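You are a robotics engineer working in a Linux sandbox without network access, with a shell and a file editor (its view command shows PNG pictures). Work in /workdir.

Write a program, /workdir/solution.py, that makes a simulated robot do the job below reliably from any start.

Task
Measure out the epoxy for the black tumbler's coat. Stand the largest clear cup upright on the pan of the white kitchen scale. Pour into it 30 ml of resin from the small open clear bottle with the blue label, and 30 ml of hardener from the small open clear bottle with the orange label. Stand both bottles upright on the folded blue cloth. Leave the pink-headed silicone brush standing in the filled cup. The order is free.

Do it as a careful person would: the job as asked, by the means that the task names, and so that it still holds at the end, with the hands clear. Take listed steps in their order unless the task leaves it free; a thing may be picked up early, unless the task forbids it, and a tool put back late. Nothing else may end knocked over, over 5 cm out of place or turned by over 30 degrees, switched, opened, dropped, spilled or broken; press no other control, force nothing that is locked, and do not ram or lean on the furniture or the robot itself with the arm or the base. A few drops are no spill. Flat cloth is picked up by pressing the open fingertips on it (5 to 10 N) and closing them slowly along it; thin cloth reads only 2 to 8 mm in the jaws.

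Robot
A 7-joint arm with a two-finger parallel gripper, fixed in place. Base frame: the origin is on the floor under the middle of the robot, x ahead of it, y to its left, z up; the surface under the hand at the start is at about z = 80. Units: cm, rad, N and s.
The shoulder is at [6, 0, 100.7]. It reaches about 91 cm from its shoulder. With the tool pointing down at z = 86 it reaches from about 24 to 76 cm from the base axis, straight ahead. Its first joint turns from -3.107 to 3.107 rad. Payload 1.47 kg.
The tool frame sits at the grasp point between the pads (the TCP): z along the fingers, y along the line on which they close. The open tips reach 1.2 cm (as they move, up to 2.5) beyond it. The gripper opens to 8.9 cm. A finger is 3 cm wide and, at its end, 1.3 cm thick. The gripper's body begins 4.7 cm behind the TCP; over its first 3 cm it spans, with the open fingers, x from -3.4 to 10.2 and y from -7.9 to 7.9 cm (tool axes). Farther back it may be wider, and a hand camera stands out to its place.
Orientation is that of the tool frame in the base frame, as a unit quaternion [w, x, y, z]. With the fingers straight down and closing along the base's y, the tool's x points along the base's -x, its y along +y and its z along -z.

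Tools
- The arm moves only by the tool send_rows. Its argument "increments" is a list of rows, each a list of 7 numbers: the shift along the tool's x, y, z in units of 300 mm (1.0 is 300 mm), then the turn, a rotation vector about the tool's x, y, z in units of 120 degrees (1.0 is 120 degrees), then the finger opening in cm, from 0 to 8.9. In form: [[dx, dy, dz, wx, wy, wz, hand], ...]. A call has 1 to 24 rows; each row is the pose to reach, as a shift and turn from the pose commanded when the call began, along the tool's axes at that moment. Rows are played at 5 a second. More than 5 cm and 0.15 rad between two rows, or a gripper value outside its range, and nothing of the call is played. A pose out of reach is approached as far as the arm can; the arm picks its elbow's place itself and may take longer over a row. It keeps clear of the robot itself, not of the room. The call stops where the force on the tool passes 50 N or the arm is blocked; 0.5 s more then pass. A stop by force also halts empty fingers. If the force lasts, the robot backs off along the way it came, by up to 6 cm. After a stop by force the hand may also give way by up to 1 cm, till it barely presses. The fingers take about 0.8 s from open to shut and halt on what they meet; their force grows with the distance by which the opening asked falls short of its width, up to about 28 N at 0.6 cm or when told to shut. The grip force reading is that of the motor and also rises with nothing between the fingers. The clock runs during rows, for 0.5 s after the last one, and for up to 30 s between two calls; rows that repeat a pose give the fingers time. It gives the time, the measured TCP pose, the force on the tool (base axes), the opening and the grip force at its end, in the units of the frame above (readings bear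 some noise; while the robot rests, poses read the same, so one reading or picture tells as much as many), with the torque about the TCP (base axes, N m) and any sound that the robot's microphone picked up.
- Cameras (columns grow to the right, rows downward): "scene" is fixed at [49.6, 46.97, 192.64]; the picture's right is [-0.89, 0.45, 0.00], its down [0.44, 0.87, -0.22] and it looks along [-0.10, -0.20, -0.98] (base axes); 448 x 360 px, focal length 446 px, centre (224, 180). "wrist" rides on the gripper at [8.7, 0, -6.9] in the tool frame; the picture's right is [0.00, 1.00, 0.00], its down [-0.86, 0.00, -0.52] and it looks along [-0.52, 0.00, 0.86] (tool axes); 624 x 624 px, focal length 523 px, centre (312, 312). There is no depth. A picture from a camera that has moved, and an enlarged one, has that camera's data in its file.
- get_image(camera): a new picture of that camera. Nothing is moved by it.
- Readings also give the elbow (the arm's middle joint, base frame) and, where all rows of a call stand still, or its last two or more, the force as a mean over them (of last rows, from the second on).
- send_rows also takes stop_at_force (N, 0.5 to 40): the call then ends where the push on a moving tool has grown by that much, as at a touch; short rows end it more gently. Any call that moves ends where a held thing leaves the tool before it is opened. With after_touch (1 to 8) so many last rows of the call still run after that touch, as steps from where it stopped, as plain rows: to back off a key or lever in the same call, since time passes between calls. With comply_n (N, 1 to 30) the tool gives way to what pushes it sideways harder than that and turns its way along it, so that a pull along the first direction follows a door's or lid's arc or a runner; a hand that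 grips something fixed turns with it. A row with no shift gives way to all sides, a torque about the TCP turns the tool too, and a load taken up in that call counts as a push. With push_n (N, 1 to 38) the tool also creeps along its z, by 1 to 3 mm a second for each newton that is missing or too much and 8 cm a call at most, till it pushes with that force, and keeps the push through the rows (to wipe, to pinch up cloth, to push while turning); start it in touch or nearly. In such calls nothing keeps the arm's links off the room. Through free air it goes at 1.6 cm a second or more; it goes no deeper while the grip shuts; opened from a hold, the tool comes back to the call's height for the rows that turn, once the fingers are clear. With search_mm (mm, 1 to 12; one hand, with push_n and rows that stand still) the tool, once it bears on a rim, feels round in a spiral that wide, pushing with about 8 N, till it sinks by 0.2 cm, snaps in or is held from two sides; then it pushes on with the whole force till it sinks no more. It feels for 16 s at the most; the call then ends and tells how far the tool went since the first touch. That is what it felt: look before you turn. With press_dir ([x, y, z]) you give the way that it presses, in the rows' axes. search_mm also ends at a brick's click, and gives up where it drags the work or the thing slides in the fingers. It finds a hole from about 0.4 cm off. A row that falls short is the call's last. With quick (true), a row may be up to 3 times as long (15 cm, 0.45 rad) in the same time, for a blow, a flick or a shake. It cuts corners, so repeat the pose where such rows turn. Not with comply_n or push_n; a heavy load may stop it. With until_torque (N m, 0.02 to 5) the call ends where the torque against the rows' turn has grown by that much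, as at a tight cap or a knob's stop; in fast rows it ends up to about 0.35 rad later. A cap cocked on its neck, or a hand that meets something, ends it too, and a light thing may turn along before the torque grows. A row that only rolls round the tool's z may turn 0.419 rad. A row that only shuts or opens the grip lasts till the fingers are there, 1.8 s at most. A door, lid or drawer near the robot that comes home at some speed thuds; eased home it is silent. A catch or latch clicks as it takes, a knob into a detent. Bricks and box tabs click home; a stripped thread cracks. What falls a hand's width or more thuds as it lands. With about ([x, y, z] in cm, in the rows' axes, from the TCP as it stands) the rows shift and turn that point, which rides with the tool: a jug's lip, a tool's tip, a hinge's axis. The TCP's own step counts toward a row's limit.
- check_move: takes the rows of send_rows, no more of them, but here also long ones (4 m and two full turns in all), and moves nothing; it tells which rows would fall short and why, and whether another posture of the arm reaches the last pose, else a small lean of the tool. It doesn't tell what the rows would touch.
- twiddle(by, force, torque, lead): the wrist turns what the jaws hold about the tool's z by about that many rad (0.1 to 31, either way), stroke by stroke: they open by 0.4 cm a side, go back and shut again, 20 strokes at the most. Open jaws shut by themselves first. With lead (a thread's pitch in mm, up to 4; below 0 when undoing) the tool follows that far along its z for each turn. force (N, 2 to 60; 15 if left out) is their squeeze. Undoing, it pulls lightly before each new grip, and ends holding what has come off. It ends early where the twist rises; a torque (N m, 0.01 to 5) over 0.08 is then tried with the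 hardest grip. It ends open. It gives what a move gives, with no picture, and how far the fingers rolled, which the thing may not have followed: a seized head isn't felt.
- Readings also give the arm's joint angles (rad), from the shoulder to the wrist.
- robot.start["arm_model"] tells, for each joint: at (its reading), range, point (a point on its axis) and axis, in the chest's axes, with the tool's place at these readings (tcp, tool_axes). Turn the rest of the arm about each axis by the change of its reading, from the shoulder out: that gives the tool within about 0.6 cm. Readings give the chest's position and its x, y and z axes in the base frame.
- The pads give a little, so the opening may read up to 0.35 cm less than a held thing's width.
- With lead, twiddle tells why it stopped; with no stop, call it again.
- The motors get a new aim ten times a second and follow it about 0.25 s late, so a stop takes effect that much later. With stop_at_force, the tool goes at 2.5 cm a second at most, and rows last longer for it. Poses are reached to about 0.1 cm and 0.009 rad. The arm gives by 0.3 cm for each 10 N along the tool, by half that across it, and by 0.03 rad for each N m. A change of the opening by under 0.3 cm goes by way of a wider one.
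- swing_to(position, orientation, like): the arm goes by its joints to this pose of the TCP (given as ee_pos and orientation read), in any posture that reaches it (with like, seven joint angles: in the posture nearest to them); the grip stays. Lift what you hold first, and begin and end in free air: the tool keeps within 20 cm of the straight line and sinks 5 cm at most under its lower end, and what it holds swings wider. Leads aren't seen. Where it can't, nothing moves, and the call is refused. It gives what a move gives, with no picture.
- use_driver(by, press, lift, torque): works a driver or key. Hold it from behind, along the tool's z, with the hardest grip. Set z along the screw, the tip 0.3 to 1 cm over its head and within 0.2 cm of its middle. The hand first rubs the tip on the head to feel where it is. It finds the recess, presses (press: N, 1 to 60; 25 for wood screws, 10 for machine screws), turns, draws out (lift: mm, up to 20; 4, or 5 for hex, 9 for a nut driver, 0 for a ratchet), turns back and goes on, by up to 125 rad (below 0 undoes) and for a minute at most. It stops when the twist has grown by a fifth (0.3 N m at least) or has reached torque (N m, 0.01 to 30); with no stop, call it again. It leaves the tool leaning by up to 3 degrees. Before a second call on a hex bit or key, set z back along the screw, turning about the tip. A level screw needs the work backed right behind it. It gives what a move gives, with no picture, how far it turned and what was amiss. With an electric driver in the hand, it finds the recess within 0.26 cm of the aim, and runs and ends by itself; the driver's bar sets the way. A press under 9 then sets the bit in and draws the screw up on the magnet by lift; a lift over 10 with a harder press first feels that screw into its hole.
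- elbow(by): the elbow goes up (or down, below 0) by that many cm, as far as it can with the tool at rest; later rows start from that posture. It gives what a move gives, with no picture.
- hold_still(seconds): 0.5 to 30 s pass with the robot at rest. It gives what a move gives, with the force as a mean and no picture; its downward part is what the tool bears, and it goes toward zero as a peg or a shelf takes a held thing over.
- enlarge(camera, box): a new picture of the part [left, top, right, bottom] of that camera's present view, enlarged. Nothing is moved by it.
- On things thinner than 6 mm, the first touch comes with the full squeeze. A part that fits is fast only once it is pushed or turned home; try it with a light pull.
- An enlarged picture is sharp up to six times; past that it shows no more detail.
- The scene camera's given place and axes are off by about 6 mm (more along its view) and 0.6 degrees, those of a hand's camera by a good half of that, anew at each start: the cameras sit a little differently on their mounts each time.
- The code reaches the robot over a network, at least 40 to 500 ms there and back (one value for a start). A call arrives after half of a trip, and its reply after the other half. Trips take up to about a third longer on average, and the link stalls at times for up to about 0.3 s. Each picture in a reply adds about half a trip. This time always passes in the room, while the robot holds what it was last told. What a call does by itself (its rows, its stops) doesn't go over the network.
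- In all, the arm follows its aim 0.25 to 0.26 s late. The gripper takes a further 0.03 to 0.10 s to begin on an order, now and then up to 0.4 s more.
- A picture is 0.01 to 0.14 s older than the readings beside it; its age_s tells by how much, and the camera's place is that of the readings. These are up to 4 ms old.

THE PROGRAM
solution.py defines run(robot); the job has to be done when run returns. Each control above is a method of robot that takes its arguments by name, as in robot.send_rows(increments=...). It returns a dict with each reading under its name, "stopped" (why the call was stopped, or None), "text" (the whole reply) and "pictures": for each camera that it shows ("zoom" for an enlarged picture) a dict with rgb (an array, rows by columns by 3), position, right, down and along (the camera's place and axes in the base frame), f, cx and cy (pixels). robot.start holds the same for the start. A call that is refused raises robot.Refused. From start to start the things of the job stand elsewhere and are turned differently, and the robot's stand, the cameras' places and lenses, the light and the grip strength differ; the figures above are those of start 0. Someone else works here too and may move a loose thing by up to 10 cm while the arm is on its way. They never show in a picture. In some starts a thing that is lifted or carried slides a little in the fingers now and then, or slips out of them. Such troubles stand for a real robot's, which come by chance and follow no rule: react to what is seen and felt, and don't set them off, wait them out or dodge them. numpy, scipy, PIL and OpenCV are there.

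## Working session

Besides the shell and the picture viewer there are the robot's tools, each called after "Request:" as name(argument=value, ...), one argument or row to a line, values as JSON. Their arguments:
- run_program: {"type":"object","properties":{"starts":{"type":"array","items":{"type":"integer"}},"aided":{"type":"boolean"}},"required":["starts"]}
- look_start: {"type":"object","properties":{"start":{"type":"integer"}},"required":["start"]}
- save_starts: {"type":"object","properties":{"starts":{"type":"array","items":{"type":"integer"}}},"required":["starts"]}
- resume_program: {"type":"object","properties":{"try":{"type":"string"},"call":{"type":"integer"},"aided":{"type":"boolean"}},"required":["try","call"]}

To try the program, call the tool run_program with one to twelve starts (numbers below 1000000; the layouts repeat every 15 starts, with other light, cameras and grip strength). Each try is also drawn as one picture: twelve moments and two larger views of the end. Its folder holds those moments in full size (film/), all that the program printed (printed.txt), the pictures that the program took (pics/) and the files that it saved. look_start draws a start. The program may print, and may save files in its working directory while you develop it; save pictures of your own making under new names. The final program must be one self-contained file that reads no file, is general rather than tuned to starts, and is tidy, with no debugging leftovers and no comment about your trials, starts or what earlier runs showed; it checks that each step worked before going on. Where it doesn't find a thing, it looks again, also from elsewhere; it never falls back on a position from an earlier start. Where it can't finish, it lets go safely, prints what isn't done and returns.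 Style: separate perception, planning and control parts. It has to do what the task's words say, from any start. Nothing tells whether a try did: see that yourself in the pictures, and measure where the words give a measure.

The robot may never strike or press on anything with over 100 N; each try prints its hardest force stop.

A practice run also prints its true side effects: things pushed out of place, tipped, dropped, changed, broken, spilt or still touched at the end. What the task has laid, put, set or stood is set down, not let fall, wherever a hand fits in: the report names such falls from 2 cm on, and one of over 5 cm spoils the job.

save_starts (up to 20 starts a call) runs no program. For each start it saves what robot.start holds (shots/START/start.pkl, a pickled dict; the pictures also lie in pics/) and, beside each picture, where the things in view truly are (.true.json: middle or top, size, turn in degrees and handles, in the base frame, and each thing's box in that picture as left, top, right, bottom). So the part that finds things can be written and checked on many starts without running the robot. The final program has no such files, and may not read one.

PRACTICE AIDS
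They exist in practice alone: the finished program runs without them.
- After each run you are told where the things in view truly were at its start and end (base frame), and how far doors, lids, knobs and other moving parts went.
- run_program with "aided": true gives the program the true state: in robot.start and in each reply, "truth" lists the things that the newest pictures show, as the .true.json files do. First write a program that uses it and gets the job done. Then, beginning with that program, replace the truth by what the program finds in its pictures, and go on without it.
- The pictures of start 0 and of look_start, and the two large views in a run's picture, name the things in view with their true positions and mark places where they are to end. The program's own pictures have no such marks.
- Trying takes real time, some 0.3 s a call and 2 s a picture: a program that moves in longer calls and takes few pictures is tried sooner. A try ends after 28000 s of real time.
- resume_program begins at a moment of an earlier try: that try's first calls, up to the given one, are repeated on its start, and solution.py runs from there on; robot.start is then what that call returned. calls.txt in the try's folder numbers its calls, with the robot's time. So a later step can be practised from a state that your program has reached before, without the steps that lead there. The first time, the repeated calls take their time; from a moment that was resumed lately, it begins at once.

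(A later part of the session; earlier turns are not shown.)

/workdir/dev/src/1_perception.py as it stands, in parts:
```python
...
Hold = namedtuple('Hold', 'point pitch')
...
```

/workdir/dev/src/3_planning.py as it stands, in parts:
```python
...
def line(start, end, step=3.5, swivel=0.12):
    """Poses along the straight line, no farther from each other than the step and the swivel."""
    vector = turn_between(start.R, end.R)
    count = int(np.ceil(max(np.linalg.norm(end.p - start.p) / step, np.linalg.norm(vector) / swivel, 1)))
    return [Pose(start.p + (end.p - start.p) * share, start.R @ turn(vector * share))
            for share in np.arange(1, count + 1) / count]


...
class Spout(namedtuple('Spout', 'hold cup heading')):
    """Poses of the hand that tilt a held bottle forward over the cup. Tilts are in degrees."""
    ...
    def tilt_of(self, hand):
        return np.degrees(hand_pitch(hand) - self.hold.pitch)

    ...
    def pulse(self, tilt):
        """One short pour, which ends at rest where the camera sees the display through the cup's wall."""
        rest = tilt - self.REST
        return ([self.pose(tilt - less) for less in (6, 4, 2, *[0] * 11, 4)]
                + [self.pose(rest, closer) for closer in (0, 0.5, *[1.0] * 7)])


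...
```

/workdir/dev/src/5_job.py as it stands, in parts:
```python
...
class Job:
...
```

```bash
cd /workdir; sed -n 338,530p runs/034_start98/log.txt | cut -c1-210 | grep -v -E "read_tilted"; ls runs/034_start98/pics | wc -l; ls runs/034_start98/pics | sed -n 1,200p | tr '\n' ' '
```

```text
> come_to_cup
    TRUE fast hardener bottle [ 48.9  19.9 104.4] -> [ 43.6  29.6 104.3] -39.0 1
  #172 send_ n=5 t=286.2 p=[43.59, 29.47, 104.95] o=5.09 F=[-0.3, 0.6, -1.4] q=[ 1.69 -0.91 -1.18  2.62 -0.38  0.16 -0.56]  
    TRUE fast hardener bottle [ 43.6  29.6 104.3] -> [43.8 29.8 99.9] -39.0 1
  #173 send_ n=2 t=287.4 p=[43.71, 29.62, 100.59] o=5.09 F=[0.1, -0.7, -1.2] q=[ 1.77 -0.89 -1.32  2.66 -0.4   0.04 -0.63]  
  #174 image wrist
    saw cup [46.8  39.36 81.8 ] s=0.75 err=0.06 (of ('cup',)) 0.8s
    ring (array([ 4.02,  0.  , -2.24]), np.float64(30.2))
    ring (array([ 4.02,  0.  , -2.24]), np.float64(30.2))
< come_to_cup Spout(hold=Hold(point=array([ 4.05,  0.  , -2.24]), pitch=0.5219418740978161), cup=array([46.8 , 39.36, 81.8 ]), heading=np.float64(1.2604232681916347))
    TRUE fast hardener bottle [ 43.8  29.8 100. ] -> [44.4 31.2 93.9] -27.0 66
  #175 send_ n=14 t=292.2 p=[44.55, 31.73, 94.38] o=5.09 F=[0.0, -0.2, -1.2] q=[ 2.84 -0.4  -1.98  1.85 -0.42  1.25 -0.26]  
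  #176 image wrist
    ring (array([ 4.02, -0.  , -2.16]), np.float64(30.4))
  #177 send_ n=3 t=293.9 p=[44.32, 31.85, 94.19] o=5.09 F=[-0.5, -0.6, -1.9] q=[ 3.06 -0.67 -1.98  1.57 -0.66  1.66 -0.09]  
  #178 send_ n=24 t=295.4 p=[44.54, 31.78, 94.4] o=5.09 F=[-0.6, 0.3, -0.8] q=[ 3.06 -1.03 -1.64  1.43 -0.99  2.01  0.08]  
  #179 image wrist
  #180 hold_ n=0 t=298.0 p=[44.54, 31.78, 94.4] o=5.09 F=[-0.2, -0.2, -0.4] q=[ 3.06 -1.03 -1.64  1.43 -0.99  2.01  0.08]  
  #181 image wrist
  #182 hold_ n=0 t=300.6 p=[44.54, 31.78, 94.4] o=5.09 F=[0.0, 0.3, -1.3] q=[ 3.06 -1.03 -1.64  1.43 -0.99  2.01  0.08]  
  #183 image wrist
  #184 hold_ n=0 t=303.2 p=[44.54, 31.78, 94.4] o=5.09 F=[0.2, 0.1, -1.6] q=[ 3.06 -1.03 -1.64  1.43 -0.99  2.01  0.08]  
  #185 image wrist
POUR tilt=89.0 shown=47 poured=1 onset=84.0 unseen=6.0
    ring (array([ 4.02,  0.  , -2.23]), np.float64(29.9))
  #186 send_ n=24 t=305.0 p=[44.52, 31.85, 94.43] o=5.09 F=[0.1, 0.1, -0.6] q=[ 3.06 -1.03 -1.64  1.43 -0.99  2.01  0.09]  
  #187 image wrist
  #188 hold_ n=0 t=307.7 p=[44.52, 31.85, 94.43] o=5.09 F=[0.1, 0.1, -1.9] q=[ 3.06 -1.03 -1.64  1.43 -0.99  2.01  0.09]  
  #189 image wrist
POUR tilt=90.0 shown=47 poured=1 onset=85.5 unseen=13.0
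    ring (array([ 4.05,  0.  , -2.25]), np.float64(29.5))
  #190 send_ n=24 t=309.2 p=[44.63, 31.72, 94.46] o=5.09 F=[0.4, -0.7, -2.3] q=[ 3.06 -1.03 -1.64  1.42 -0.99  2.02  0.09]  
  #191 image wrist
  #192 hold_ n=0 t=311.8 p=[44.63, 31.73, 94.47] o=5.09 F=[0.5, 0.1, -1.5] q=[ 3.06 -1.03 -1.64  1.42 -0.99  2.02  0.09]  
  #193 image wrist
POUR tilt=92.6 shown=47 poured=1 onset=87.0 unseen=20.0
    ring (array([ 4.06,  0.  , -2.23]), np.float64(29.5))
  #194 send_ n=24 t=313.2 p=[44.63, 31.73, 94.47] o=5.09 F=[-0.3, -0.5, -1.9] q=[ 3.06 -1.03 -1.64  1.42 -0.99  2.02  0.09]  
  #195 image wrist
  #196 hold_ n=0 t=315.8 p=[44.63, 31.73, 94.47] o=5.09 F=[0.2, -1.0, -1.4] q=[ 3.06 -1.03 -1.64  1.42 -0.99  2.02  0.09]  
  #197 image wrist
POUR tilt=94.5 shown=47 poured=1 onset=88.5 unseen=25.9
    ring (array([ 4.06,  0.  , -2.23]), np.float64(29.8))
  #198 send_ n=24 t=317.3 p=[44.63, 31.73, 94.47] o=5.09 F=[0.0, 0.5, -1.5] q=[ 3.06 -1.03 -1.64  1.42 -0.99  2.02  0.09]  
  #199 image wrist
  #200 hold_ n=0 t=319.9 p=[44.63, 31.73, 94.47] o=5.09 F=[0.1, -0.2, -1.6] q=[ 3.06 -1.03 -1.64  1.42 -0.99  2.02  0.09]  
  #201 image wrist
POUR tilt=95.4 shown=47 poured=1 onset=90.0 unseen=29.0
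    ring (array([ 4.06,  0.  , -2.23]), np.float64(29.7))
  #202 send_ n=24 t=321.4 p=[44.63, 31.73, 94.47] o=5.09 F=[0.6, 0.1, -1.1] q=[ 3.06 -1.03 -1.64  1.42 -0.99  2.02  0.09]  
  #203 image wrist
  #204 hold_ n=0 t=324.0 p=[44.63, 31.73, 94.47] o=5.09 F=[-0.5, 0.0, -1.0] q=[ 3.06 -1.03 -1.64  1.42 -0.99  2.02  0.09]  
  #205 image wrist
POUR tilt=95.8 shown=47 poured=1 onset=90.7 unseen=29.0
    ring (array([ 4.06,  0.  , -2.23]), np.float64(29.7))
  #206 send_ n=24 t=325.4 p=[44.63, 31.73, 94.47] o=5.09 F=[-0.3, 0.7, -0.5] q=[ 3.06 -1.03 -1.64  1.42 -0.99  2.02  0.09]  
  #207 image wrist
  #208 hold_ n=0 t=328.1 p=[44.63, 31.73, 94.47] o=5.09 F=[0.7, -0.1, -1.7] q=[ 3.06 -1.03 -1.64  1.42 -0.99  2.02  0.09]  
  #209 image wrist
POUR tilt=96.5 shown=47 poured=1 onset=91.4 unseen=29.0
    ring (array([ 4.06,  0.  , -2.23]), np.float64(29.9))
  #210 send_ n=24 t=329.5 p=[44.63, 31.73, 94.47] o=5.09 F=[-0.6, 0.2, -1.2] q=[ 3.06 -1.03 -1.64  1.42 -0.99  2.02  0.09]  
  #211 image wrist
  #212 hold_ n=0 t=332.1 p=[44.63, 31.73, 94.47] o=5.09 F=[-0.4, 0.4, -0.4] q=[ 3.06 -1.03 -1.64  1.42 -0.99  2.02  0.09]  
  #213 image wrist
POUR tilt=97.2 shown=47 poured=1 onset=92.2 unseen=29.0
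    ring (array([ 4.06,  0.  , -2.23]), np.float64(29.8))
  #214 send_ n=1 t=333.5 p=[44.63, 31.62, 94.53] o=5.09 F=[-0.3, 0.5, -1.4] q=[ 3.06 -1.03 -1.64  1.42 -0.99  2.02  0.09]  
  #215 send_ n=24 t=334.4 p=[44.64, 31.61, 94.53] o=5.09 F=[-0.4, 0.2, -1.8] q=[ 3.06 -1.03 -1.64  1.42 -0.99  2.02  0.09]  
  #216 send_ n=1 t=335.2 p=[44.64, 31.61, 94.53] o=5.09 F=[-0.5, -0.5, -1.0] q=[ 3.06 -1.03 -1.64  1.42 -0.99  2.02  0.09]  
  #217 image wrist
  #218 hold_ n=0 t=337.8 p=[44.64, 31.61, 94.53] o=5.09 F=[0.8, -0.4, -1.6] q=[ 3.06 -1.03 -1.64  1.42 -0.99  2.02  0.09]  
  #219 image wrist
POUR tilt=97.9 shown=47 poured=1 onset=92.9 unseen=29.0
    ring (array([ 4.05,  0.  , -2.26]), np.float64(29.5))
  #220 send_ n=1 t=339.3 p=[44.64, 31.61, 94.53] o=5.09 F=[0.2, 0.5, -0.7] q=[ 3.06 -1.03 -1.64  1.42 -0.99  2.02  0.09]  
  #221 send_ n=24 t=340.2 p=[44.64, 31.61, 94.53] o=5.09 F=[0.2, 0.3, -2.5] q=[ 3.06 -1.03 -1.64  1.42 -0.99  2.02  0.09]  
  #222 send_ n=1 t=341.0 p=[44.64, 31.61, 94.53] o=5.09 F=[0.4, -0.5, -0.5] q=[ 3.06 -1.03 -1.64  1.42 -0.99  2.02  0.09]  
  #223 image wrist
  #224 hold_ n=0 t=343.6 p=[44.64, 31.61, 94.53] o=5.09 F=[0.1, -0.3, -1.2] q=[ 3.06 -1.03 -1.64  1.42 -0.99  2.02  0.09]  
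  #225 image wrist
POUR tilt=98.7 shown=47 poured=1 onset=93.6 unseen=29.0
    ring (array([ 4.05,  0.  , -2.26]), np.float64(29.7))
  #226 send_ n=2 t=344.9 p=[44.64, 31.61, 94.53] o=5.09 F=[-0.4, -0.2, -1.0] q=[ 3.06 -1.03 -1.64  1.42 -0.99  2.02  0.09]  
  #227 send_ n=24 t=345.8 p=[44.75, 31.52, 94.59] o=5.09 F=[0.2, -0.4, -2.3] q=[ 3.06 -1.03 -1.64  1.42 -0.99  2.02  0.09]  
    TRUE fast hardener bottle [44.5 30.9 94.3] -> [43.9 29.8 99.7] -39.0 1
  #228 send_ n=17 t=350.5 p=[43.88, 29.55, 100.36] o=5.09 F=[-0.9, -1.1, -2.2] q=[ 1.96 -1.7  -1.37  2.52 -1.58  0.76  0.11]  
> make_safe
  #229 hold_ n=0 t=351.7 p=[43.86, 29.56, 100.37] o=5.09 F=[0.3, 0.6, -2.2] q=[ 1.96 -1.7  -1.37  2.53 -1.58  0.76  0.11]  
    TRUE fast hardener bottle [43.9 29.8 99.7] -> [ 43.7  29.7 104.4] -39.0 1
  #230 send_ n=2 t=352.7 p=[43.67, 29.47, 105.05] o=5.09 F=[-0.1, -0.1, -1.8] q=[ 1.99 -1.66 -1.23  2.49 -1.46  0.81  0.13]  
    TRUE fast hardener bottle [ 43.7  29.7 104.4] -> [48.7 20.  90.9] -36.0 0
  #231 send_ n=9 t=355.1 p=[48.69, 19.82, 91.6] o=5.09 F=[0.6, -0.3, -2.0] q=[ 1.68 -1.68 -1.63  2.48 -1.26  0.63 -0.51]  
    TRUE fast hardener bottle [48.7 20.  90.9] -> [49.  20.  86.9] -35.0 0
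  #232 send_ n=18 t=358.7 p=[48.94, 19.81, 87.57] o=5.09 F=[-0.2, -0.1, -0.6] q=[ 1.68 -1.7  -1.74  2.47 -1.31  0.58 -0.56] stopped in row 14: the force on the tool changed by as much as was asked; the commande
  #233 send_ n=2 t=359.9 p=[48.94, 19.81, 87.57] o=7.58 F=[-0.3, 0.1, 0.7] q=[ 1.68 -1.7  -1.74  2.47 -1.31  0.58 -0.56]  
  #234 send_ n=5 t=361.6 p=[46.91, 12.4, 92.09] o=7.58 F=[-1.2, -0.2, -0.5] q=[ 1.42 -1.7  -1.59  2.55 -1.04  0.77 -0.74]  
  #235 send_ n=4 t=363.0 p=[46.94, 12.44, 104.98] o=7.58 F=[-0.1, -1.1, 0.1] q=[ 1.52 -1.63 -1.22  2.45 -0.81  0.91 -0.59]  
  #236 swing n=0 t=365.6 p=[19.19, 53.36, 111.95] o=7.58 F=[0.2, 0.2, -0.2] q=[ 1.31 -0.15  0.02  1.98  0.    0.77 -0.01]  
  #237 send_ n=2 t=366.9 p=[19.23, 53.39, 111.94] o=8.88 F=[0.0, -0.3, -0.3] q=[ 1.31 -0.15  0.02  1.98  0.01  0.77 -0.01]  
  #238 image wrist
    saw cloth [20.66 59.17 82.  ] s=0.89 err=0.15 | resin [16.3  60.66 82.  ] s=0.67 err=0.11  2.3s
> cup_is_on_pan
  #239 swing n=0 t=372.8 p=[37.12, 30.12, 105.99] o=8.88 F=[0.5, -0.7, 0.0] q=[-0.06 -0.72  0.69  2.44  0.72  0.83 -0.54]  
  #240 elbow n=0 t=374.1 p=[37.13, 30.14, 106.05] o=8.88 F=[-0.1, -0.9, -0.4] q=[ 0.4  -0.57  0.33  2.48  0.32  0.69 -0.24]  
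  #241 image wrist
    saw cup [46.82 39.25 81.8 ] s=0.89 err=0.05 | scale [46.6  39.48 81.8 ] s=0.92 err=0.10  2.1s
< cup_is_on_pan True
> weigh
< weigh 47
> take_bottle hardener
  #242 swing n=0 t=379.0 p=[43.28, 17.31, 106.07] o=8.88 F=[0.1, 0.2, 0.3] q=[-0.54 -0.9   0.73  2.48  0.88  1.   -0.66]  
  #243 elbow n=0 t=380.6 p=[43.29, 17.33, 106.04] o=8.88 F=[-0.1, -0.9, 1.0] q=[ 0.33 -0.63  0.09  2.54  0.1   0.69 -0.08]  
  #244 image wrist
    saw brush [69.39 11.68 80.  ] s=0.30 err=0.19 | hardener [48.97 19.94 80.  ] s=1.00 err=0.07 | scale [46.58 39.47 81.8 ] s=0.93 err=0.09  2.4s
> choose hardener
< choose (array([48.97, 19.94, 87.5 ]), 50, 0.0)
  #246 send_ n=9 t=386.2 p=[46.96, 12.45, 105.12] o=7.6 F=[-0.1, -0.6, -0.2] q=[ 1.12 -0.79 -1.05  2.48  0.44  0.73 -1.51]  
> drift hardener
  #247 image wrist
    saw hardener [48.97 19.91 80.  ] s=1.00 err=0.09 (of ('hardener',)) 0.4s
< drift [-0.   -0.02  0.  ]
  #248 send_ n=4 t=388.3 p=[46.9, 12.6, 91.73] o=7.6 F=[0.2, 0.8, -0.1] q=[ 1.4  -0.83 -1.45  2.62  0.48  0.46 -1.82]  
  #249 send_ n=1 t=389.1 p=[46.98, 12.31, 92.1] o=7.6 F=[0.3, -0.1, 0.0] q=[ 1.38 -0.82 -1.44  2.62  0.48  0.47 -1.81]  
> drift hardener
  #250 image wrist
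    saw hardener [49.02 19.85 80.  ] s=0.98 err=0.15 (of ('hardener',)) 0.2s
< drift [ 0.04 -0.08  0.  ]
  #251 send_ n=3 t=390.9 p=[47.8, 15.35, 90.23] o=7.6 F=[0.3, 0.7, 0.7] q=[ 1.56 -0.85 -1.52  2.6   0.51  0.36 -1.84]  
> drift hardener
  #252 image wrist
    saw hardener [49.02 19.87 80.  ] s=1.00 err=0.13 (of ('hardener',)) 0.2s
< drift [ 0.05 -0.06  0.  ]
  #253 send_ n=4 t=392.7 p=[49.09, 19.75, 87.35] o=7.6 F=[-0.6, 0.2, 0.8] q=[ 1.81 -0.93 -1.65  2.56  0.53  0.18 -1.87]  
  #254 send_ n=1 t=393.6 p=[48.9, 19.91, 87.61] o=7.6 F=[0.0, -0.3, -0.6] q=[ 1.81 -0.93 -1.64  2.57  0.54  0.16 -1.87]  
> take hardener
  #255 send_ n=2 t=395.5 p=[48.9, 19.91, 87.62] o=5.07 F=[0.2, 0.2, -0.4] q=[ 1.81 -0.92 -1.64  2.57  0.54  0.16 -1.86]  
  #256 image wrist
    ring (array([ 3.96,  0.  , -2.27]), np.float64(29.7))
> lift
    TRUE fast hardener bottle [48.9 20.  86.9] -> [48.8 20.1 88.9] -35.0 0
  #257 send_ n=2 t=396.9 p=[48.8, 19.92, 89.58] o=5.07 F=[-1.0, -0.2, -1.7] q=[ 1.76 -0.88 -1.57  2.58  0.54  0.2  -1.82]  
    TRUE fast hardener bottle [48.8 20.1 88.9] -> [ 48.9  19.9 104.5] -35.0 0
  #258 send_ n=7 t=398.9 p=[48.91, 19.76, 105.17] o=5.07 F=[-0.9, -0.9, -1.1] q=[ 1.38 -0.72 -1.08  2.45  0.5   0.53 -1.45]  
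< take_bottle Hold(point=array([ 3.96,  0.  , -2.27]), pitch=0.5280312484453945)
> come_to_cup
    TRUE fast hardener bottle [ 48.9  19.9 104.4] -> [ 43.7  29.6 104.4] -37.0 0
  #260 send_ n=5 t=400.6 p=[43.7, 29.45, 105.08] o=5.07 F=[0.4, 0.0, -1.9] q=[ 1.51 -0.68 -0.89  2.58  0.65  0.21 -1.33]  
    TRUE fast hardener bottle [ 43.7  29.6 104.4] -> [43.7 29.7 99.8] -37.0 0
214
000_scene.json 000_scene.png 000_wrist.json 000_wrist.png 002_wrist.json 002_wrist.png 005_wrist.json 005_wrist.png 008_wrist.json 008_wrist.png 011_wrist.json 011_wrist.png 015_wrist.json 015_wrist.png 020_wrist.json 020_wrist.png 024_wrist.json 024_wrist.png 027_wrist.json 027_wrist.png 031_wrist.json 031_wrist.png 034_wrist.json 034_wrist.png 037_wrist.json 037_wrist.png 041_wrist.json 041_wrist.png 045_wrist.json 045_wrist.png 049_wrist.json 049_wrist.png 052_wrist.json 052_wrist.png 060_wrist.json 060_wrist.png 064_wrist.json 064_wrist.png 066_wrist.json 066_wrist.png 070_wrist.json 070_wrist.png 073_wrist.json 073_wrist.png 076_wrist.json 076_wrist.png 084_wrist.json 084_wrist.png 099_wrist.json 099_wrist.png 101_wrist.json 101_wrist.png 105_wrist.json 105_wrist.png 107_wrist.json 107_wrist.png 111_wrist.json 111_wrist.png 114_wrist.json 114_wrist.png 118_wrist.json 118_wrist.png 121_wrist.json 121_wrist.png 129_wrist.json 129_wrist.png 131_wrist.json 131_wrist.png 135_wrist.json 135_wrist.png 137_wrist.json 137_wrist.png 140_wrist.json 140_wrist.png 143_wrist.json 143_wrist.png 145_wrist.json 145_wrist.png 148_wrist.json 148_wrist.png 150_wrist.json 150_wrist.png 152_wrist.json 152_wrist.png 155_wrist.json 155_wrist.png 157_wrist.json 157_wrist.png 159_wrist.json 159_wrist.png 161_wrist.json 161_wrist.png 164_wrist.json 164_wrist.png 168_scene.json 168_scene.png 178_wrist.json 178_wrist.png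 180_wrist.json 180_wrist.png 183_wrist.json 183_wrist.png 187_wrist.json 187_wrist.png 190_wrist.json 190_wrist.png 193_wrist.json 193_wrist.png 196_wrist.json 196_wrist.png 200_wrist.json 200_wrist.png 206_wrist.json 206_wrist.png 208_wrist.json 208_wrist.png 212_wrist.json 212_wrist.png 214_wrist.json 214_wrist.png 216_wrist.json 216_wrist.png 218_wrist.json 218_wrist.png 220_wrist.json 220_wrist.png 222_wrist.json 222_wrist.png 224_wrist.json 224_wrist.png 227_wrist.json 227_wrist.png 229_wrist.json 229_wrist.png 231_wrist.json 231_wrist.png 233_wrist.json 233_wrist.png 235_wrist.json 235_wrist.png 237_wrist.json 237_wrist.png 239_wrist.json 239_wrist.png 241_wrist.json 241_wrist.png 243_wrist.json 243_wrist.png 246_wrist.json 246_wrist.png 248_wrist.json 248_wrist.png 252_wrist.json 252_wrist.png 254_wrist.json 254_wrist.png 258_wrist.json 258_wrist.png 260_wrist.json 260_wrist.png 274_wrist.json 274_wrist.png 278_wrist.json 278_wrist.png 281_wrist.json 281_wrist.png 284_wrist.json 284_wrist.png 287_wrist.json 287_wrist.png 289_wrist.json 289_wrist.png 294_wrist.json 294_wrist.png 300_wrist.json 300_wrist.png 302_wrist.json 302_wrist.png 306_wrist.json 306_wrist.png 308_wrist.json 308_wrist.png 310_wrist.json 310_wrist.png 314_scene.json 314_scene.png 322_wrist.json 322_wrist.png 325_wrist.json 325_wrist.png 328_wrist.json 328_wrist.png 331_wrist.json 331_wrist.png 334_wrist.json 334_wrist.png 336_wrist.json 336_wrist.png 340_wrist.json 340_wrist.png 
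```

```bash
cd /workdir; sed -n 200,216p runs/034_start98/calls.txt | cut -c1-300; echo; for r in runs/034_* runs/030_* runs/024_* runs/021_*; do echo -n "$(basename $r): "; awk '/^> come_to_cup/{f=1} f&&/send_/{last=$0; if(f==1){first=$0;f=2}} /^POUR/{if(f==2){print first; print last; f=0}}' $r/log.txt | sed -E 's/.*q=\[([^]]*)\].*/\1/' | awk '{printf "[%5.2f %5.2f %5.2f] ",$1,$2,$3}'; echo; done
```

```text
200 321.4 s send_rows
201 321.5 s get_image
202 324.0 s hold_still
203 324.1 s get_image
204 325.4 s send_rows
205 325.6 s get_image
206 328.1 s hold_still
207 328.2 s get_image
208 329.5 s send_rows
209 329.6 s get_image
210 332.1 s hold_still
211 332.2 s get_image
212 333.5 s send_rows
213 334.4 s send_rows
214 335.2 s send_rows
215 335.3 s get_image
216 337.8 s hold_still

034_start84: [ 0.17 -0.51  0.67] [ 0.41  0.44  0.33] [ 0.56 -0.33 -0.21] [ 0.60  0.41  0.10] 
034_start89: [ 0.62 -0.66  0.50] [ 0.91  0.24 -0.05] [ 1.58 -0.99 -1.03] [ 1.72  0.39 -0.96] 
034_start90: [ 0.47 -0.41  0.43] [ 0.58  0.42  0.11] [ 0.38 -0.32 -0.04] [ 0.49  0.43  0.25] 
034_start91: [ 0.46 -0.62  0.47] [ 0.70  0.25 -0.03] [ 0.34 -0.48 -0.06] [ 0.26  0.25  0.47] 
034_start92: [ 0.43 -0.66  0.47] [ 0.71  0.24 -0.05] [ 1.18 -0.75 -0.77] [ 0.90  0.24 -0.24] 
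034_start93: [ 0.80 -0.38  0.24] [ 0.90  0.09 -0.03] [ 0.52 -0.38 -0.01] [ 0.54  0.43  0.31] 
034_start94: [ 0.41 -0.47  0.53] [ 0.59  0.38  0.20] [ 0.92 -0.43 -0.39] [ 0.79  0.40 -0.01] 
034_start95: [ 0.62 -0.85  0.38] [ 0.92  0.09 -0.28] [ 0.53 -0.73 -0.31] [ 0.28  0.09  0.40] 
034_start96: [ 0.02 -0.67  0.12] [-0.27  0.18  1.01] 
034_start97: [ 0.73 -0.63  0.33] [ 0.96  0.21 -0.21] [ 0.21 -0.59  0.16] [ 0.07  0.30  0.81] 
034_start98: [ 1.00 -0.39  0.04] [ 0.99  0.41 -0.29] [ 1.69 -0.91 -1.18] [ 3.06 -1.03 -1.64] [ 1.51 -0.68 -0.89] [ 1.17  0.62 -0.51] 
034_start99: [ 0.20 -0.50  0.64] [ 0.44  0.41  0.29] [ 0.55 -0.34 -0.19] [ 0.59  0.41  0.13] 
030_start65: [ 0.62 -0.85  0.39] [ 0.92  0.08 -0.28] [ 0.66 -0.78 -0.41] [ 0.39  0.08  0.29] 
030_start68: [ 0.97 -0.38  0.07] [ 0.98  0.41 -0.27] [ 0.95 -0.41 -0.41] [ 0.85  0.41 -0.09] 
030_start81: [ 1.57 -0.81 -0.30] [ 2.46 -0.45 -1.65] [ 0.02 -0.69  0.09] [-0.32  0.14  1.03] 
030_start84: [ 0.16 -0.52  0.67] [ 0.40  0.44  0.33] [ 0.55 -0.32 -0.20] [ 0.60  0.41  0.11] 
030_start85: [ 0.43 -0.70  0.57] [ 0.71  0.23  0.05] [ 0.64 -0.59 -0.18] [ 0.45  0.25  0.38] 
030_start86: [ 0.48 -0.44  0.50] [ 0.62  0.41  0.17] [ 0.57 -0.39 -0.07] [ 0.55  0.41  0.29] 
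030_start87: [ 1.32 -0.75  0.03] [ 1.68  0.10 -0.82] [ 1.29 -1.07 -0.78] [ 1.22  0.08 -0.33] 
030_start88: [ 0.61 -0.87  0.41] [ 0.87  0.07 -0.22] [ 1.20 -1.16 -0.96] [ 1.34  0.08 -0.69] 
024_start60: [ 0.26 -0.38  0.61] [ 0.52  0.41  0.18] [ 0.34 -0.25 -0.01] [ 0.45  0.43  0.30] 
024_start61: [ 0.37 -0.57  0.56] [ 0.72  0.25 -0.06] [ 0.35 -0.41 -0.07] [ 0.26  0.27  0.47] 
024_start62: [ 0.25 -0.58  0.64] [ 0.66  0.27 -0.01] [ 1.36 -0.74 -0.95] [ 0.95  0.28 -0.30] 
024_start63: [ 0.76 -0.32  0.26] [ 0.82  0.40 -0.07] [ 0.54 -0.30 -0.04] [ 0.53  0.42  0.32] 
024_start64: [ 0.28 -0.41  0.69] [ 0.58  0.40  0.22] [ 0.97 -0.34 -0.44] [ 0.79  0.41 -0.01] 
024_start65: 
024_start66: [ 1.62 -0.74 -0.40] [ 2.48 -0.53 -1.63] [ 0.04 -0.62  0.10] [-0.31  0.14  1.04] 
024_start67: [ 0.67 -0.53  0.40] [ 0.93  0.24 -0.18] [ 0.24 -0.49  0.17] [ 0.06  0.33  0.83] 
024_start68: [ 0.93 -0.30  0.12] [ 0.98  0.39 -0.27] [ 1.72 -0.80 -1.17] [ 1.39  0.52 -0.79] 
024_start69: [-0.07 -0.52  0.89] [ 0.38  0.44  0.37] [ 0.57 -0.26 -0.22] [ 0.59  0.41  0.13] 
024_start72: [ 1.40 -0.60  0.02] [ 1.70  0.11 -0.85] [ 1.33 -1.05 -0.91] [ 1.24  0.09 -0.36] 
024_start73: [ 0.51 -0.81  0.48] [ 0.90  0.08 -0.26] [ 1.22 -1.17 -1.13] [ 1.45  0.10 -0.81] 
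021_start40: [ 0.24 -0.71  0.73] [ 0.75  0.22  0.01] [ 1.52 -0.97 -1.17] [ 1.59  0.33 -0.91] 
021_start47: [ 0.27 -0.60  0.61] [ 0.70  0.22 -0.03] [ 1.30 -0.77 -0.92] [ 0.92  0.25 -0.27] 
021_start48: [ 0.73 -0.30  0.30] [ 0.84  0.41 -0.09] [ 0.53 -0.30 -0.02] [ 0.53  0.43  0.33] 
021_start49: [ 0.30 -0.39  0.66] [ 0.58  0.40  0.21] [ 0.98 -0.35 -0.45] [ 0.81  0.41 -0.03] 
021_start50: [ 0.50 -0.81  0.50] [ 0.91  0.08 -0.27] [ 0.70 -0.70 -0.46] [ 0.36  0.08  0.32] 
021_start52: [ 0.66 -0.53  0.41] [ 0.93  0.24 -0.18] [ 0.23 -0.50  0.18] [ 0.10  0.32  0.78] 
021_start55: [-0.91  0.85  2.28] [-0.35  1.05  1.63] [ 1.52 -0.96 -1.16] [ 1.61  0.37 -0.94] 
021_start56: [ 0.39 -0.37  0.60] [ 0.63  0.41  0.17] [ 0.56 -0.31 -0.07] [ 0.54  0.41  0.30] 
```

```bash
cd /workdir; cat runs/034_start89/printed.txt; grep -n -E "^> (make_safe|set_down|stand_on)" runs/034_start89/log.txt | tr '\n' ' '; echo; awk '/> stand_on_cloth/{n++} n==2' runs/034_start89/log.txt | cut -c1-220 | head -90
```

```text
Setback: nothing bears the hardener
Setback: the arm fell short of its aim
Poured: 31 g of resin, 30 g of hardener
Done.
1:> make_safe 45:> make_safe 46:> make_safe 92:> set_down 101:> make_safe 109:> make_safe 226:> stand_on_cloth 236:> set_down 245:> make_safe 252:> make_safe 367:> stand_on_cloth 377:> set_down 383:> make_safe 387:> make_safe 470:> stand_on_cloth 478:> set_down 487:> make_safe 494:> make_safe 561:> make_safe 569:> make_safe 570:> make_safe 577:> make_safe 583:> make_safe 589:> make_safe 
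> stand_on_cloth
  #178 image wrist
    ring (array([ 3.99,  0.  , -2.3 ]), np.float64(29.7))
    TRUE fast hardener bottle [37.2 29.8 99.8] -> [ 37.1  30.  104.5] -90.0 1
  #179 send_ n=2 t=355.8 p=[37.11, 29.95, 105.13] o=5.05 F=[0.0, -0.6, -1.2] q=[ 1.59 -1.01 -1.04  2.75 -0.35  0.22 -0.58]  
> choose hardener
< choose (array([13.93, 57.81, 89.58]), 50, np.float64(-1.05))
    TRUE fast hardener bottle [ 37.1  30.  104.5] -> [ 14.2  57.7 104.1] -36.0 0
  #181 send_ n=11 t=359.5 p=[14.17, 57.75, 104.66] o=5.05 F=[1.5, 0.3, -1.3] q=[ 3.   -1.02 -1.49  2.11 -0.27  0.47 -0.92]  
  #182 image scene
> set_down
    TRUE fast hardener bottle [ 14.1  57.7 104.1] -> [14.  57.8 91.9] -36.0 0
  #183 send_ n=6 t=362.2 p=[13.99, 57.79, 92.45] o=5.05 F=[-1.0, -0.4, -1.7] q=[ 3.06 -1.45 -1.66  2.13 -0.97  0.46 -0.63]  
  #184 send_ n=1 t=363.3 p=[13.93, 57.88, 92.12] o=5.05 F=[-0.4, -0.7, -1.6] q=[ 3.06 -1.53 -1.64  2.12 -1.07  0.51 -0.58]  
    TRUE fast hardener bottle [13.9 57.9 91.5] -> [14.1 58.1 89.6] -36.0 2
  #185 send_ n=14 t=366.9 p=[14.09, 58.07, 90.24] o=5.05 F=[0.2, -0.4, -1.0] q=[ 3.06 -1.65 -1.64  2.1  -1.23  0.55 -0.56]  
> make_safe
  #186 hold_ n=0 t=368.3 p=[14.02, 58.07, 90.24] o=5.05 F=[-0.4, -0.3, -0.5] q=[ 3.06 -1.65 -1.64  2.1  -1.23  0.55 -0.56]  
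    TRUE fast hardener bottle [14.  58.1 89.6] -> [ 14.2  58.1 102.7] -35.0 0
  #187 send_ n=5 t=370.2 p=[14.18, 58.13, 103.31] o=5.05 F=[0.4, 0.6, -0.7] q=[ 3.06 -1.36 -1.44  2.06 -0.84  0.62 -0.56]  
> make_safe
  #188 hold_ n=0 t=371.6 p=[14.22, 58.17, 103.32] o=5.05 F=[-0.1, 0.0, -1.2] q=[ 3.06 -1.36 -1.44  2.06 -0.84  0.62 -0.56]  
    TRUE fast hardener bottle [ 14.2  58.2 102.7] -> [ 14.2  58.2 104.3] -35.0 0
  #189 send_ n=1 t=372.6 p=[14.14, 58.17, 104.92] o=5.05 F=[1.1, 0.2, -2.1] q=[ 3.06 -1.33 -1.41  2.04 -0.8   0.63 -0.57]  
    TRUE fast hardener bottle [ 14.2  58.2 104.3] -> [50.1 17.8 91. ] -96.0 0
  #190 send_ n=21 t=377.7 p=[50.13, 17.78, 91.59] o=5.05 F=[0.1, 0.0, -1.2] q=[ 1.65 -1.54 -1.65  2.48 -1.15  0.51 -0.55]  
    TRUE fast hardener bottle [50.1 17.8 91. ] -> [49.8 17.5 86.9] -96.0 0
  #191 send_ n=18 t=381.6 p=[49.83, 17.53, 87.52] o=5.05 F=[-0.1, -0.2, 0.9] q=[ 1.65 -1.55 -1.77  2.48 -1.21  0.45 -0.59] stopped in row 15: the force on the tool changed by as much as was asked; the commanded pose now 
  #192 send_ n=2 t=383.3 p=[49.74, 17.51, 87.52] o=7.58 F=[-0.3, -0.3, 1.2] q=[ 1.65 -1.55 -1.77  2.49 -1.21  0.45 -0.59]  
  #193 send_ n=5 t=385.1 p=[47.13, 10.03, 92.06] o=7.58 F=[-0.2, 0.5, 0.5] q=[ 1.35 -1.61 -1.6   2.57 -0.96  0.7  -0.78]  
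  #194 send_ n=4 t=386.8 p=[47.32, 10.13, 104.98] o=7.58 F=[0.1, -0.5, -0.1] q=[ 1.43 -1.57 -1.22  2.46 -0.75  0.86 -0.62]  
> bottle_is_on_cloth hardener
  #195 swing n=0 t=389.4 p=[13.06, 51.84, 105.94] o=7.58 F=[0.1, -0.7, -0.1] q=[ 1.4  -0.22  0.04  2.22  0.01  0.59 -0.01]  
  #196 send_ n=2 t=390.9 p=[13.16, 51.86, 105.96] o=8.84 F=[0.3, -0.2, 0.9] q=[ 1.4  -0.22  0.04  2.22  0.01  0.6  -0.01]  
  #197 image wrist
    saw cloth [11.45 61.81 82.  ] s=0.89 err=0.29 | resin [ 8.91 66.03 82.  ] s=1.00 err=0.07  1.7s
  #198 swing n=0 t=395.0 p=[13.15, 51.77, 118.04] o=8.84 F=[-0.2, 0.5, 0.9] q=[ 1.37 -0.24  0.05  1.89  0.02  0.95 -0.01]  
  #199 image wrist
    saw cloth [11.38 61.93 82.  ] s=0.90 err=0.17 | resin [ 8.86 66.09 82.  ] s=0.48 err=0.04  2.4s
  #200 swing n=0 t=400.6 p=[17.08, 52.68, 108.05] o=8.84 F=[0.2, 1.2, -0.1] q=[ 2.35 -0.15 -1.07  1.95  0.34  0.93 -1.03]  
  #201 elbow n=0 t=401.7 p=[17.13, 52.7, 108.03] o=8.84 F=[0.1, 0.9, 0.4] q=[ 2.35 -0.14 -1.07  1.94  0.34  0.93 -1.03]  
  #202 image wrist
    saw cloth [11.48 61.83 82.  ] s=0.90 err=0.28 | resin [ 8.93 66.04 82.  ] s=1.00 err=0.07  2.0s
  #203 swing n=0 t=408.0 p=[9.53, 53.75, 108.0] o=8.84 F=[0.0, -0.2, -0.8] q=[ 0.62 -0.12  0.98  1.94 -0.38  0.95  1.06]  
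  #204 elbow n=0 t=409.2 p=[9.51, 53.76, 108.01] o=8.84 F=[-0.5, 0.4, 0.9] q=[ 0.62 -0.12  0.98  1.94 -0.38  0.94  1.06]  
  #205 image wrist
    saw cloth [11.37 61.91 82.  ] s=0.89 err=0.20 | resin [ 8.88 66.04 82.  ] s=0.92 err=0.06  1.8s
> search
  #206 swing n=0 t=414.1 p=[10.49, 51.8, 118.03] o=8.84 F=[-0.3, -0.4, -0.2] q=[ 1.43 -0.3   0.04  2.    0.01  0.81 -0.  ]  
  #207 image wrist
    saw cloth [11.36 61.92 82.  ] s=0.90 err=0.18 | resin [ 8.9  66.06 82.  ] s=0.54 err=0.04  2.5s
  #208 swing n=0 t=419.9 p=[34.22, 43.67, 118.01] o=8.84 F=[-1.1, -0.2, 0.0] q=[ 0.98 -0.3   0.02  2.    0.01  0.81 -0.01]  
  #209 image wrist
    saw cup [39.18 40.24 81.8 ] s=0.92 err=0.18 | scale [39.56 39.59 81.8 ] s=0.93 err=0.18  3.0s
  #210 swing n=0 t=425.4 p=[51.46, 25.14, 117.92] o=8.84 F=[0.5, -1.2, -0.2] q=[ 0.55 -0.3  -0.04  2.   -0.01  0.81  0.01]  
  #211 image wrist
    saw brush [62.47 11.82 80.  ] s=0.14 err=0.17 | hardener [49.8  17.54 80.  ] s=1.00 err=0.04 | scale [39.58 39.56 81.8 ] s=0.92 err=0.19  3.3s
  #212 swing n=0 t=432.0 p=[58.01, 1.02, 118.03] o=8.84 F=[-0.4, 0.6, 0.0] q=[ 0.03 -0.3  -0.    2.   -0.01  0.82  0.01]  
  #213 image wrist
    saw brush [62.6  11.72 80.  ] s=0.29 err=0.05  2.8s
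  #214 swing n=0 t=439.0 p=[44.24, 15.28, 106.0] o=8.84 F=[0.6, 0.8, 0.1] q=[ 1.32 -0.89 -0.72  2.48 -0.86  0.97  0.64]  
  #215 elbow n=0 t=440.6 p=[44.24, 15.29, 106.0] o=8.84 F=[-0.6, 0.2, -0.5] q=[ 0.78 -0.67 -0.34  2.53 -0.37  0.73  0.27]  
  #216 image wrist
    saw brush [62.45 11.81 80.  ] s=0.29 err=0.18 | hardener [49.76 17.53 80.  ] s=1.00 err=0.05  2.2s
< bottle_is_on_cloth False
  #217 swing n=0 t=446.5 p=[11.06, 55.88, 111.98] o=8.84 F=[0.5, -0.1, -0.4] q=[ 1.49 -0.12 -0.01  1.94  0.    0.78 -0.01]  
  #218 image wrist
    saw cloth [11.39 62.02 82.  ] s=0.88 err=0.08 | resin [ 8.97 65.95 82.  ] s=0.67 err=0.17  2.1s
> take_bottle hardener
  #219 swing n=0 t=452.3 p=[44.22, 15.29, 106.08] o=8.84 F=[0.0, 0.1, 0.2] q=[ 1.32 -0.89 -0.72  2.48 -0.86  0.97  0.63]  
  #220 elbow n=0 t=454.0 p=[44.2, 15.35, 105.98] o=8.84 F=[-0.2, 1.1, -0.3] q=[ 0.77 -0.66 -0.34  2.53 -0.36  0.73  0.27]  
  #221 image wrist
    saw brush [62.45 11.79 80.  ] s=0.29 err=0.17 | hardener [49.76 17.52 80.  ] s=1.00 err=0.05  1.9s
> choose hardener
< choose (array([49.76, 17.52, 87.5 ]), 50, 0.0)
  #223 send_ n=9 t=459.9 p=[47.33, 10.14, 104.99] o=7.56 F=[-0.5, -0.1, 1.2] q=[ 1.29 -1.24 -1.21  2.51 -0.3   0.69 -0.95]  
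> drift hardener
  #224 image wrist
    saw hardener [49.77 17.49 80.  ] s=0.90 err=0.03 (of ('hardener',)) 0.4s
< drift [ 0.01 -0.04  0.  ]
  #225 send_ n=4 t=463.3 p=[47.39, 9.8, 92.08] o=7.56 F=[0.4, 1.0, -0.1] q=[ 1.35 -1.25 -1.58  2.62 -0.45  0.48 -1.15]  
  #226 send_ n=1 t=464.4 p=[47.33, 10.15, 92.08] o=7.56 F=[0.1, 0.0, -0.4] q=[ 1.35 -1.24 -1.58  2.62 -0.45  0.47 -1.14]  
> drift hardener
  #227 image wrist
    saw hardener [49.75 17.41 80.  ] s=0.96 err=0.10 (of ('hardener',)) 0.2s
< drift [-0.01 -0.11  0.  ]
  #228 send_ n=3 t=466.6 p=[48.18, 13.06, 90.24] o=7.56 F=[0.7, 0.4, -0.4] q=[ 1.48 -1.22 -1.65  2.61 -0.47  0.36 -1.13]  
  #229 send_ n=1 t=467.7 p=[48.29, 12.98, 90.14] o=7.56 F=[-0.3, 0.1, -0.5] q=[ 1.48 -1.21 -1.66  2.62 -0.47  0.35 -1.13]  
> drift hardener
  #230 image wrist
```

```bash
cd /workdir; grep -l "left the tool" runs/*/log.txt | while read f; do echo "== $f"; grep -B4 -A1 "left the tool" $f | grep -v "^>" | cut -c1-200 | sed -e 's/ q=\[[^]]*\]*//' -e 's/: the held.*//'; done | head -150
```

```text
== runs/013_start40/log.txt
< bottle_hold Hold(point=array([ 4.21,  0.  , -2.4 ]), pitch=np.float64(0.5235987755982988))
  #138 send_ n=2 t=235.7 p=[53.56, 11.46, 89.36] o=5.13 F=[-0.3, -0.1, -2.0]  
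  #139 send_ n=7 t=237.8 p=[53.66, 11.33, 102.99] o=0.01 F=[-0.6, -0.8, 0.1] stopped in row 7
== runs/019_start40/log.txt
    TRUE silicone brush [60.7  2.6 80.6] -> [60.5  2.5 82.5] -44.0 90
  #192 send_ n=2 t=320.0 p=[57.92, -0.21, 85.08] o=1.03 F=[-0.1, -0.1, 0.6]  
    TRUE silicone brush [60.5  2.5 82.5] -> [59.7  1.5 80.6] -43.0 90
  #193 send_ n=8 t=322.0 p=[58.08, -0.16, 98.65] o=0.0 F=[-0.7, 0.2, 1.2] stopped in row 7
== runs/019_start48/log.txt
    TRUE fast resin bottle [39.1 52.3 86.9] -> [39.  52.4 88.8] 12.0 0
  #82 send_ n=2 t=133.9 p=[38.85, 52.39, 89.47] o=5.17 F=[-0.3, -0.1, -2.1]  
    TRUE fast resin bottle [39.  52.4 88.8] -> [39.1 53.6 86.9] 40.0 0
  #83 send_ n=7 t=137.0 p=[38.84, 52.46, 104.99] o=0.0 F=[0.1, 0.0, -0.3] stopped in row 7
== runs/024_start65/log.txt
    TRUE large mixing cup [73.8 -5.5 84.6] -> [73.8 -5.5 86.4] 6.0 1
  #45 send_ n=2 t=95.2 p=[73.15, -9.2, 90.43] o=0.99 F=[-0.6, 0.0, -1.0]  
    TRUE large mixing cup [73.8 -5.5 86.4] -> [ 72.9 -14.8  83.8] -27.0 85
  #46 send_ n=6 t=97.9 p=[73.04, -9.2, 104.98] o=0.01 F=[-0.1, -0.5, 0.3] stopped in row 6
== runs/024_start67/log.txt
    TRUE fast resin bottle [21.8 42.8 86.9] -> [21.8 42.9 88.9] -21.0 0
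  #81 send_ n=2 t=144.7 p=[21.76, 42.91, 89.5] o=5.07 F=[-0.1, -0.2, -2.1]  
    TRUE fast resin bottle [21.8 42.9 88.9] -> [21.8 42.9 86.9] -26.0 0
  #82 send_ n=7 t=146.8 p=[21.7, 42.79, 100.79] o=0.0 F=[0.6, -1.1, 1.0] stopped in row 7
== runs/024_start68/log.txt
    TRUE fast hardener bottle [48.9 19.9 86.9] -> [48.9 19.9 88.8] -36.0 0
  #184 send_ n=2 t=287.8 p=[48.86, 19.89, 89.34] o=5.11 F=[0.0, 0.2, -0.5]  
    TRUE fast hardener bottle [48.9 19.9 88.8] -> [49.  20.  86.9] -28.0 0
  #185 send_ n=7 t=289.7 p=[49.02, 19.8, 100.77] o=0.0 F=[0.3, 0.2, -1.3] stopped in row 7
== runs/034_start96/log.txt
    TRUE fast resin bottle [22.  35.5 86.9] -> [22.  35.5 88.9] 171.0 0
  #82 send_ n=2 t=135.1 p=[21.95, 35.45, 89.47] o=5.11 F=[0.0, -0.8, -2.0]  
    TRUE fast resin bottle [22.  35.5 88.9] -> [31.3 38.1 82.6] -72.0 90
  #83 send_ n=7 t=137.8 p=[21.94, 35.43, 105.05] o=0.03 F=[-0.3, 0.7, -0.1] stopped in row 7
--
  #300 send_ n=2 t=567.3 p=[58.11, -7.27, 84.79] o=1.13 F=[-0.4, -0.2, 0.8]  
    TRUE silicone brush [60.8 -4.5 82.5] -> [ 65.7   0.5 102.8] -44.0 89
  #301 send_ n=10 t=569.9 p=[63.04, -2.28, 105.06] o=1.07 F=[-0.3, 0.1, -0.3]  
    TRUE silicone brush [ 65.7   0.5 102.8] -> [65.9 14.4 80.6] -20.0 90
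  #302 send_ n=11 t=571.9 p=[49.75, 12.61, 105.09] o=0.0 F=[0.4, 1.1, 0.5] stopped in row 8
```

View /workdir/runs/034_start96/film.png

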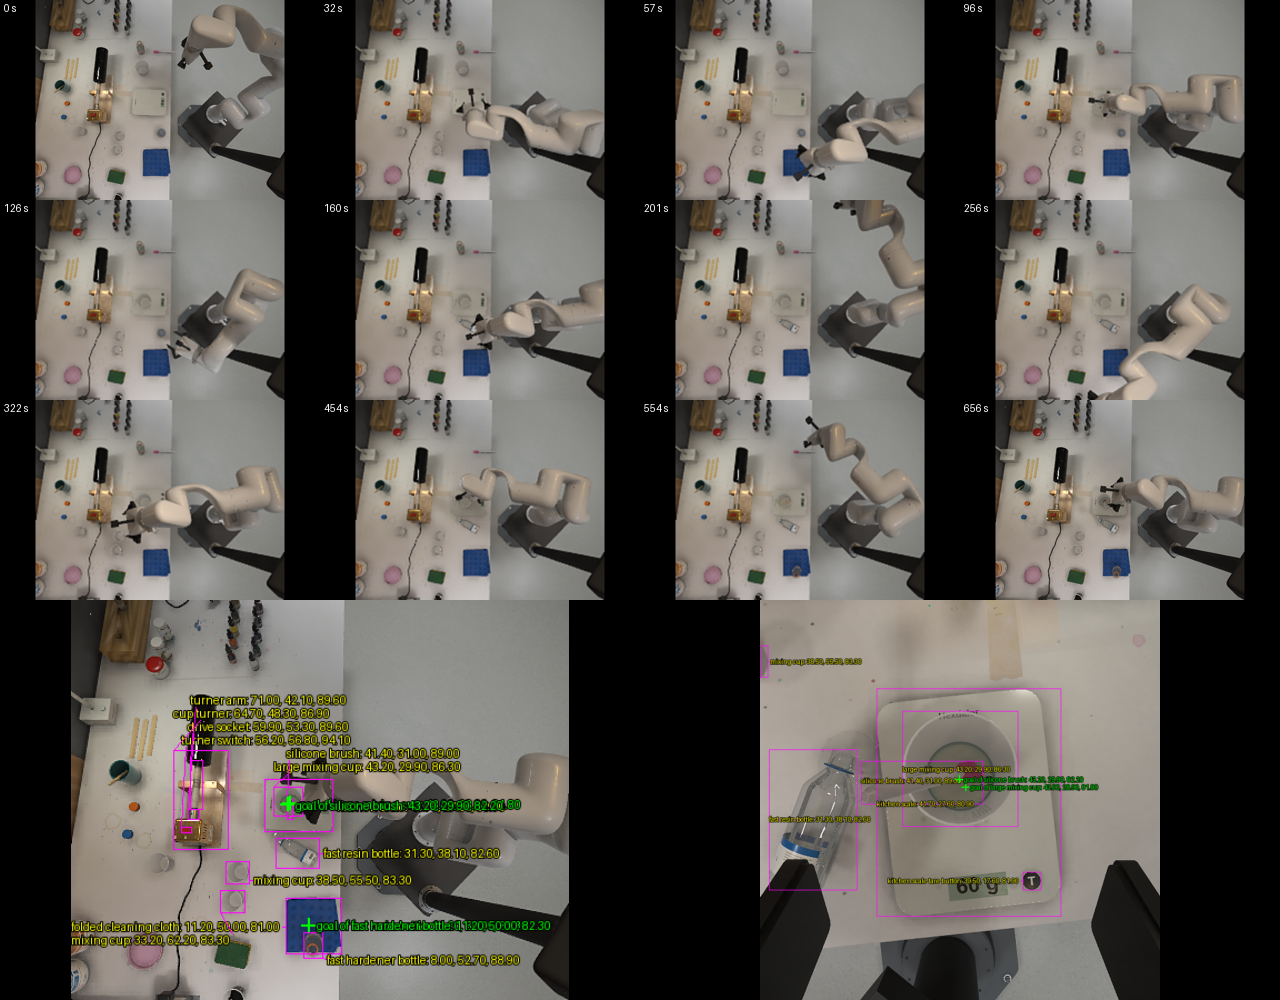

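```bash
cd /workdir; sed -n 168,180p runs/034_start98/calls.txt; cat dev/build.py; cat dev/exp5.py; cat dev/kin.py | head -70
```

```text
168 284.5 s send_rows
169 284.6 s check_move
170 286.2 s send_rows
171 287.4 s send_rows
172 287.6 s get_image
173 292.2 s send_rows
174 292.4 s get_image
175 293.9 s send_rows
176 295.4 s send_rows
177 295.5 s get_image
178 298.0 s hold_still
179 298.2 s get_image
180 300.6 s hold_still
import sys,glob
s=''.join(open(f).read() for f in sorted(glob.glob('/workdir/dev/src/[0-9]_*.py')))
for extra in sys.argv[1:]: s+='\n\n'+open(f'/workdir/dev/{extra}.py').read()
open('/workdir/solution.py','w').write(s)
compile(s,'solution.py','exec'); print(len(s.splitlines()),'lines')
def _run(robot):
    job=Job(robot); job.arm.order=job.arm.opening; job.arm.rise(); job.world.lost=set(THINGS)
    for p in search_poses()[0]: job.go_look(p)
    job.calibrate(); job.world.cup_may_lie=True
    print('result',job.achieve(job.cup_is_on_pan,job.move_cup,tries=5))
import numpy as np
from scipy.spatial.transform import Rotation as Rot
class Kin:
    def __init__(s,start):
        m=start['arm_model']; A=np.array(start['chest axes'],float).T; o=np.array(start['chest position'],float)
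        s.at=np.array(m['at']); s.rng=np.array(m['range'])
        s.pt=np.array(m['point'])@A.T+o; s.ax=np.array(m['axis'])@A.T; s.ax/=np.linalg.norm(s.ax,axis=1)[:,None]
        s.tcp=A@np.array(m['tcp'])+o; s.Rt=A@np.array(m['tool_axes']).T
        s.K=[np.array([[0,-a[2],a[1]],[a[2],0,-a[0]],[-a[1],a[0],0]]) for a in s.ax]
    def fk(s,q):
        R=np.eye(3); t=np.zeros(3); P=[];Ax=[]
        for i in range(7):
            P.append(R@s.pt[i]+t); Ax.append(R@s.ax[i])
            d=q[i]-s.at[i]; Ri=np.eye(3)+np.sin(d)*s.K[i]+(1-np.cos(d))*s.K[i]@s.K[i]
            t=t+R@(s.pt[i]-Ri@s.pt[i]); R=R@Ri
        return R@s.tcp+t,R@s.Rt,np.array(P),np.array(Ax)
    def ik(s,p,R,q,n=60,w=0.3):
        q=np.array(q,float)
        for i in range(n):
            pp,RR,P,Ax=s.fk(q)
            e=np.r_[(p-pp)/30,Rot.from_matrix(R@RR.T).as_rotvec()]
            J=np.vstack([np.cross(Ax,pp-P).T/30,Ax.T])
            Ji=J.T@np.linalg.inv(J@J.T+1e-3*np.eye(6))
            g=np.zeros(7); g[2]=-w*q[2]
            dq=Ji@e+(np.eye(7)-Ji@J)@g*(i<n-8)
            dq*=min(1,0.4/max(abs(dq).max(),1e-9))
            q=np.clip(q+dq,s.rng[:,0],s.rng[:,1])
        return q,np.linalg.norm(e)
```

```bash
cd /workdir; cat > dev/exp6.py <<'E'
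def _run(robot):
    job=Job(robot); a=job.arm; a.order=0
    sp=Spout(Hold(np.array([4.05,0,-2.24]),0.522),np.array([46.8,39.36,81.8]),1.2604)
    print('q',a.reply['joint angles'],'tilt',sp.tilt_of(a.pose))
    rows=a.rows([p for s,e in zip([a.pose,*sp.pulse(84)],sp.pulse(84)) for p in line(s,e,4.5)][:24])
    c=robot.check_move(increments=rows); print({k:v for k,v in c.items() if k not in('truth','pictures')})
    r=robot.send_rows(increments=rows); a.reply=r
    print({k:v for k,v in r.items() if k not in('truth','pictures','text')}); print(r['text'][:900])
    print('q',a.reply['joint angles'],'tilt',sp.tilt_of(a.pose))
    for k in range(2):
        try:
            a.reply=robot.elbow(by=30); print('elbow',a.reply['joint angles'],sp.tilt_of(a.pose),a.reply['text'][:200])
        except robot.Refused as e: print('refused',e)
E
python3 dev/build.py log exp6
```

```text
1564 lines
```

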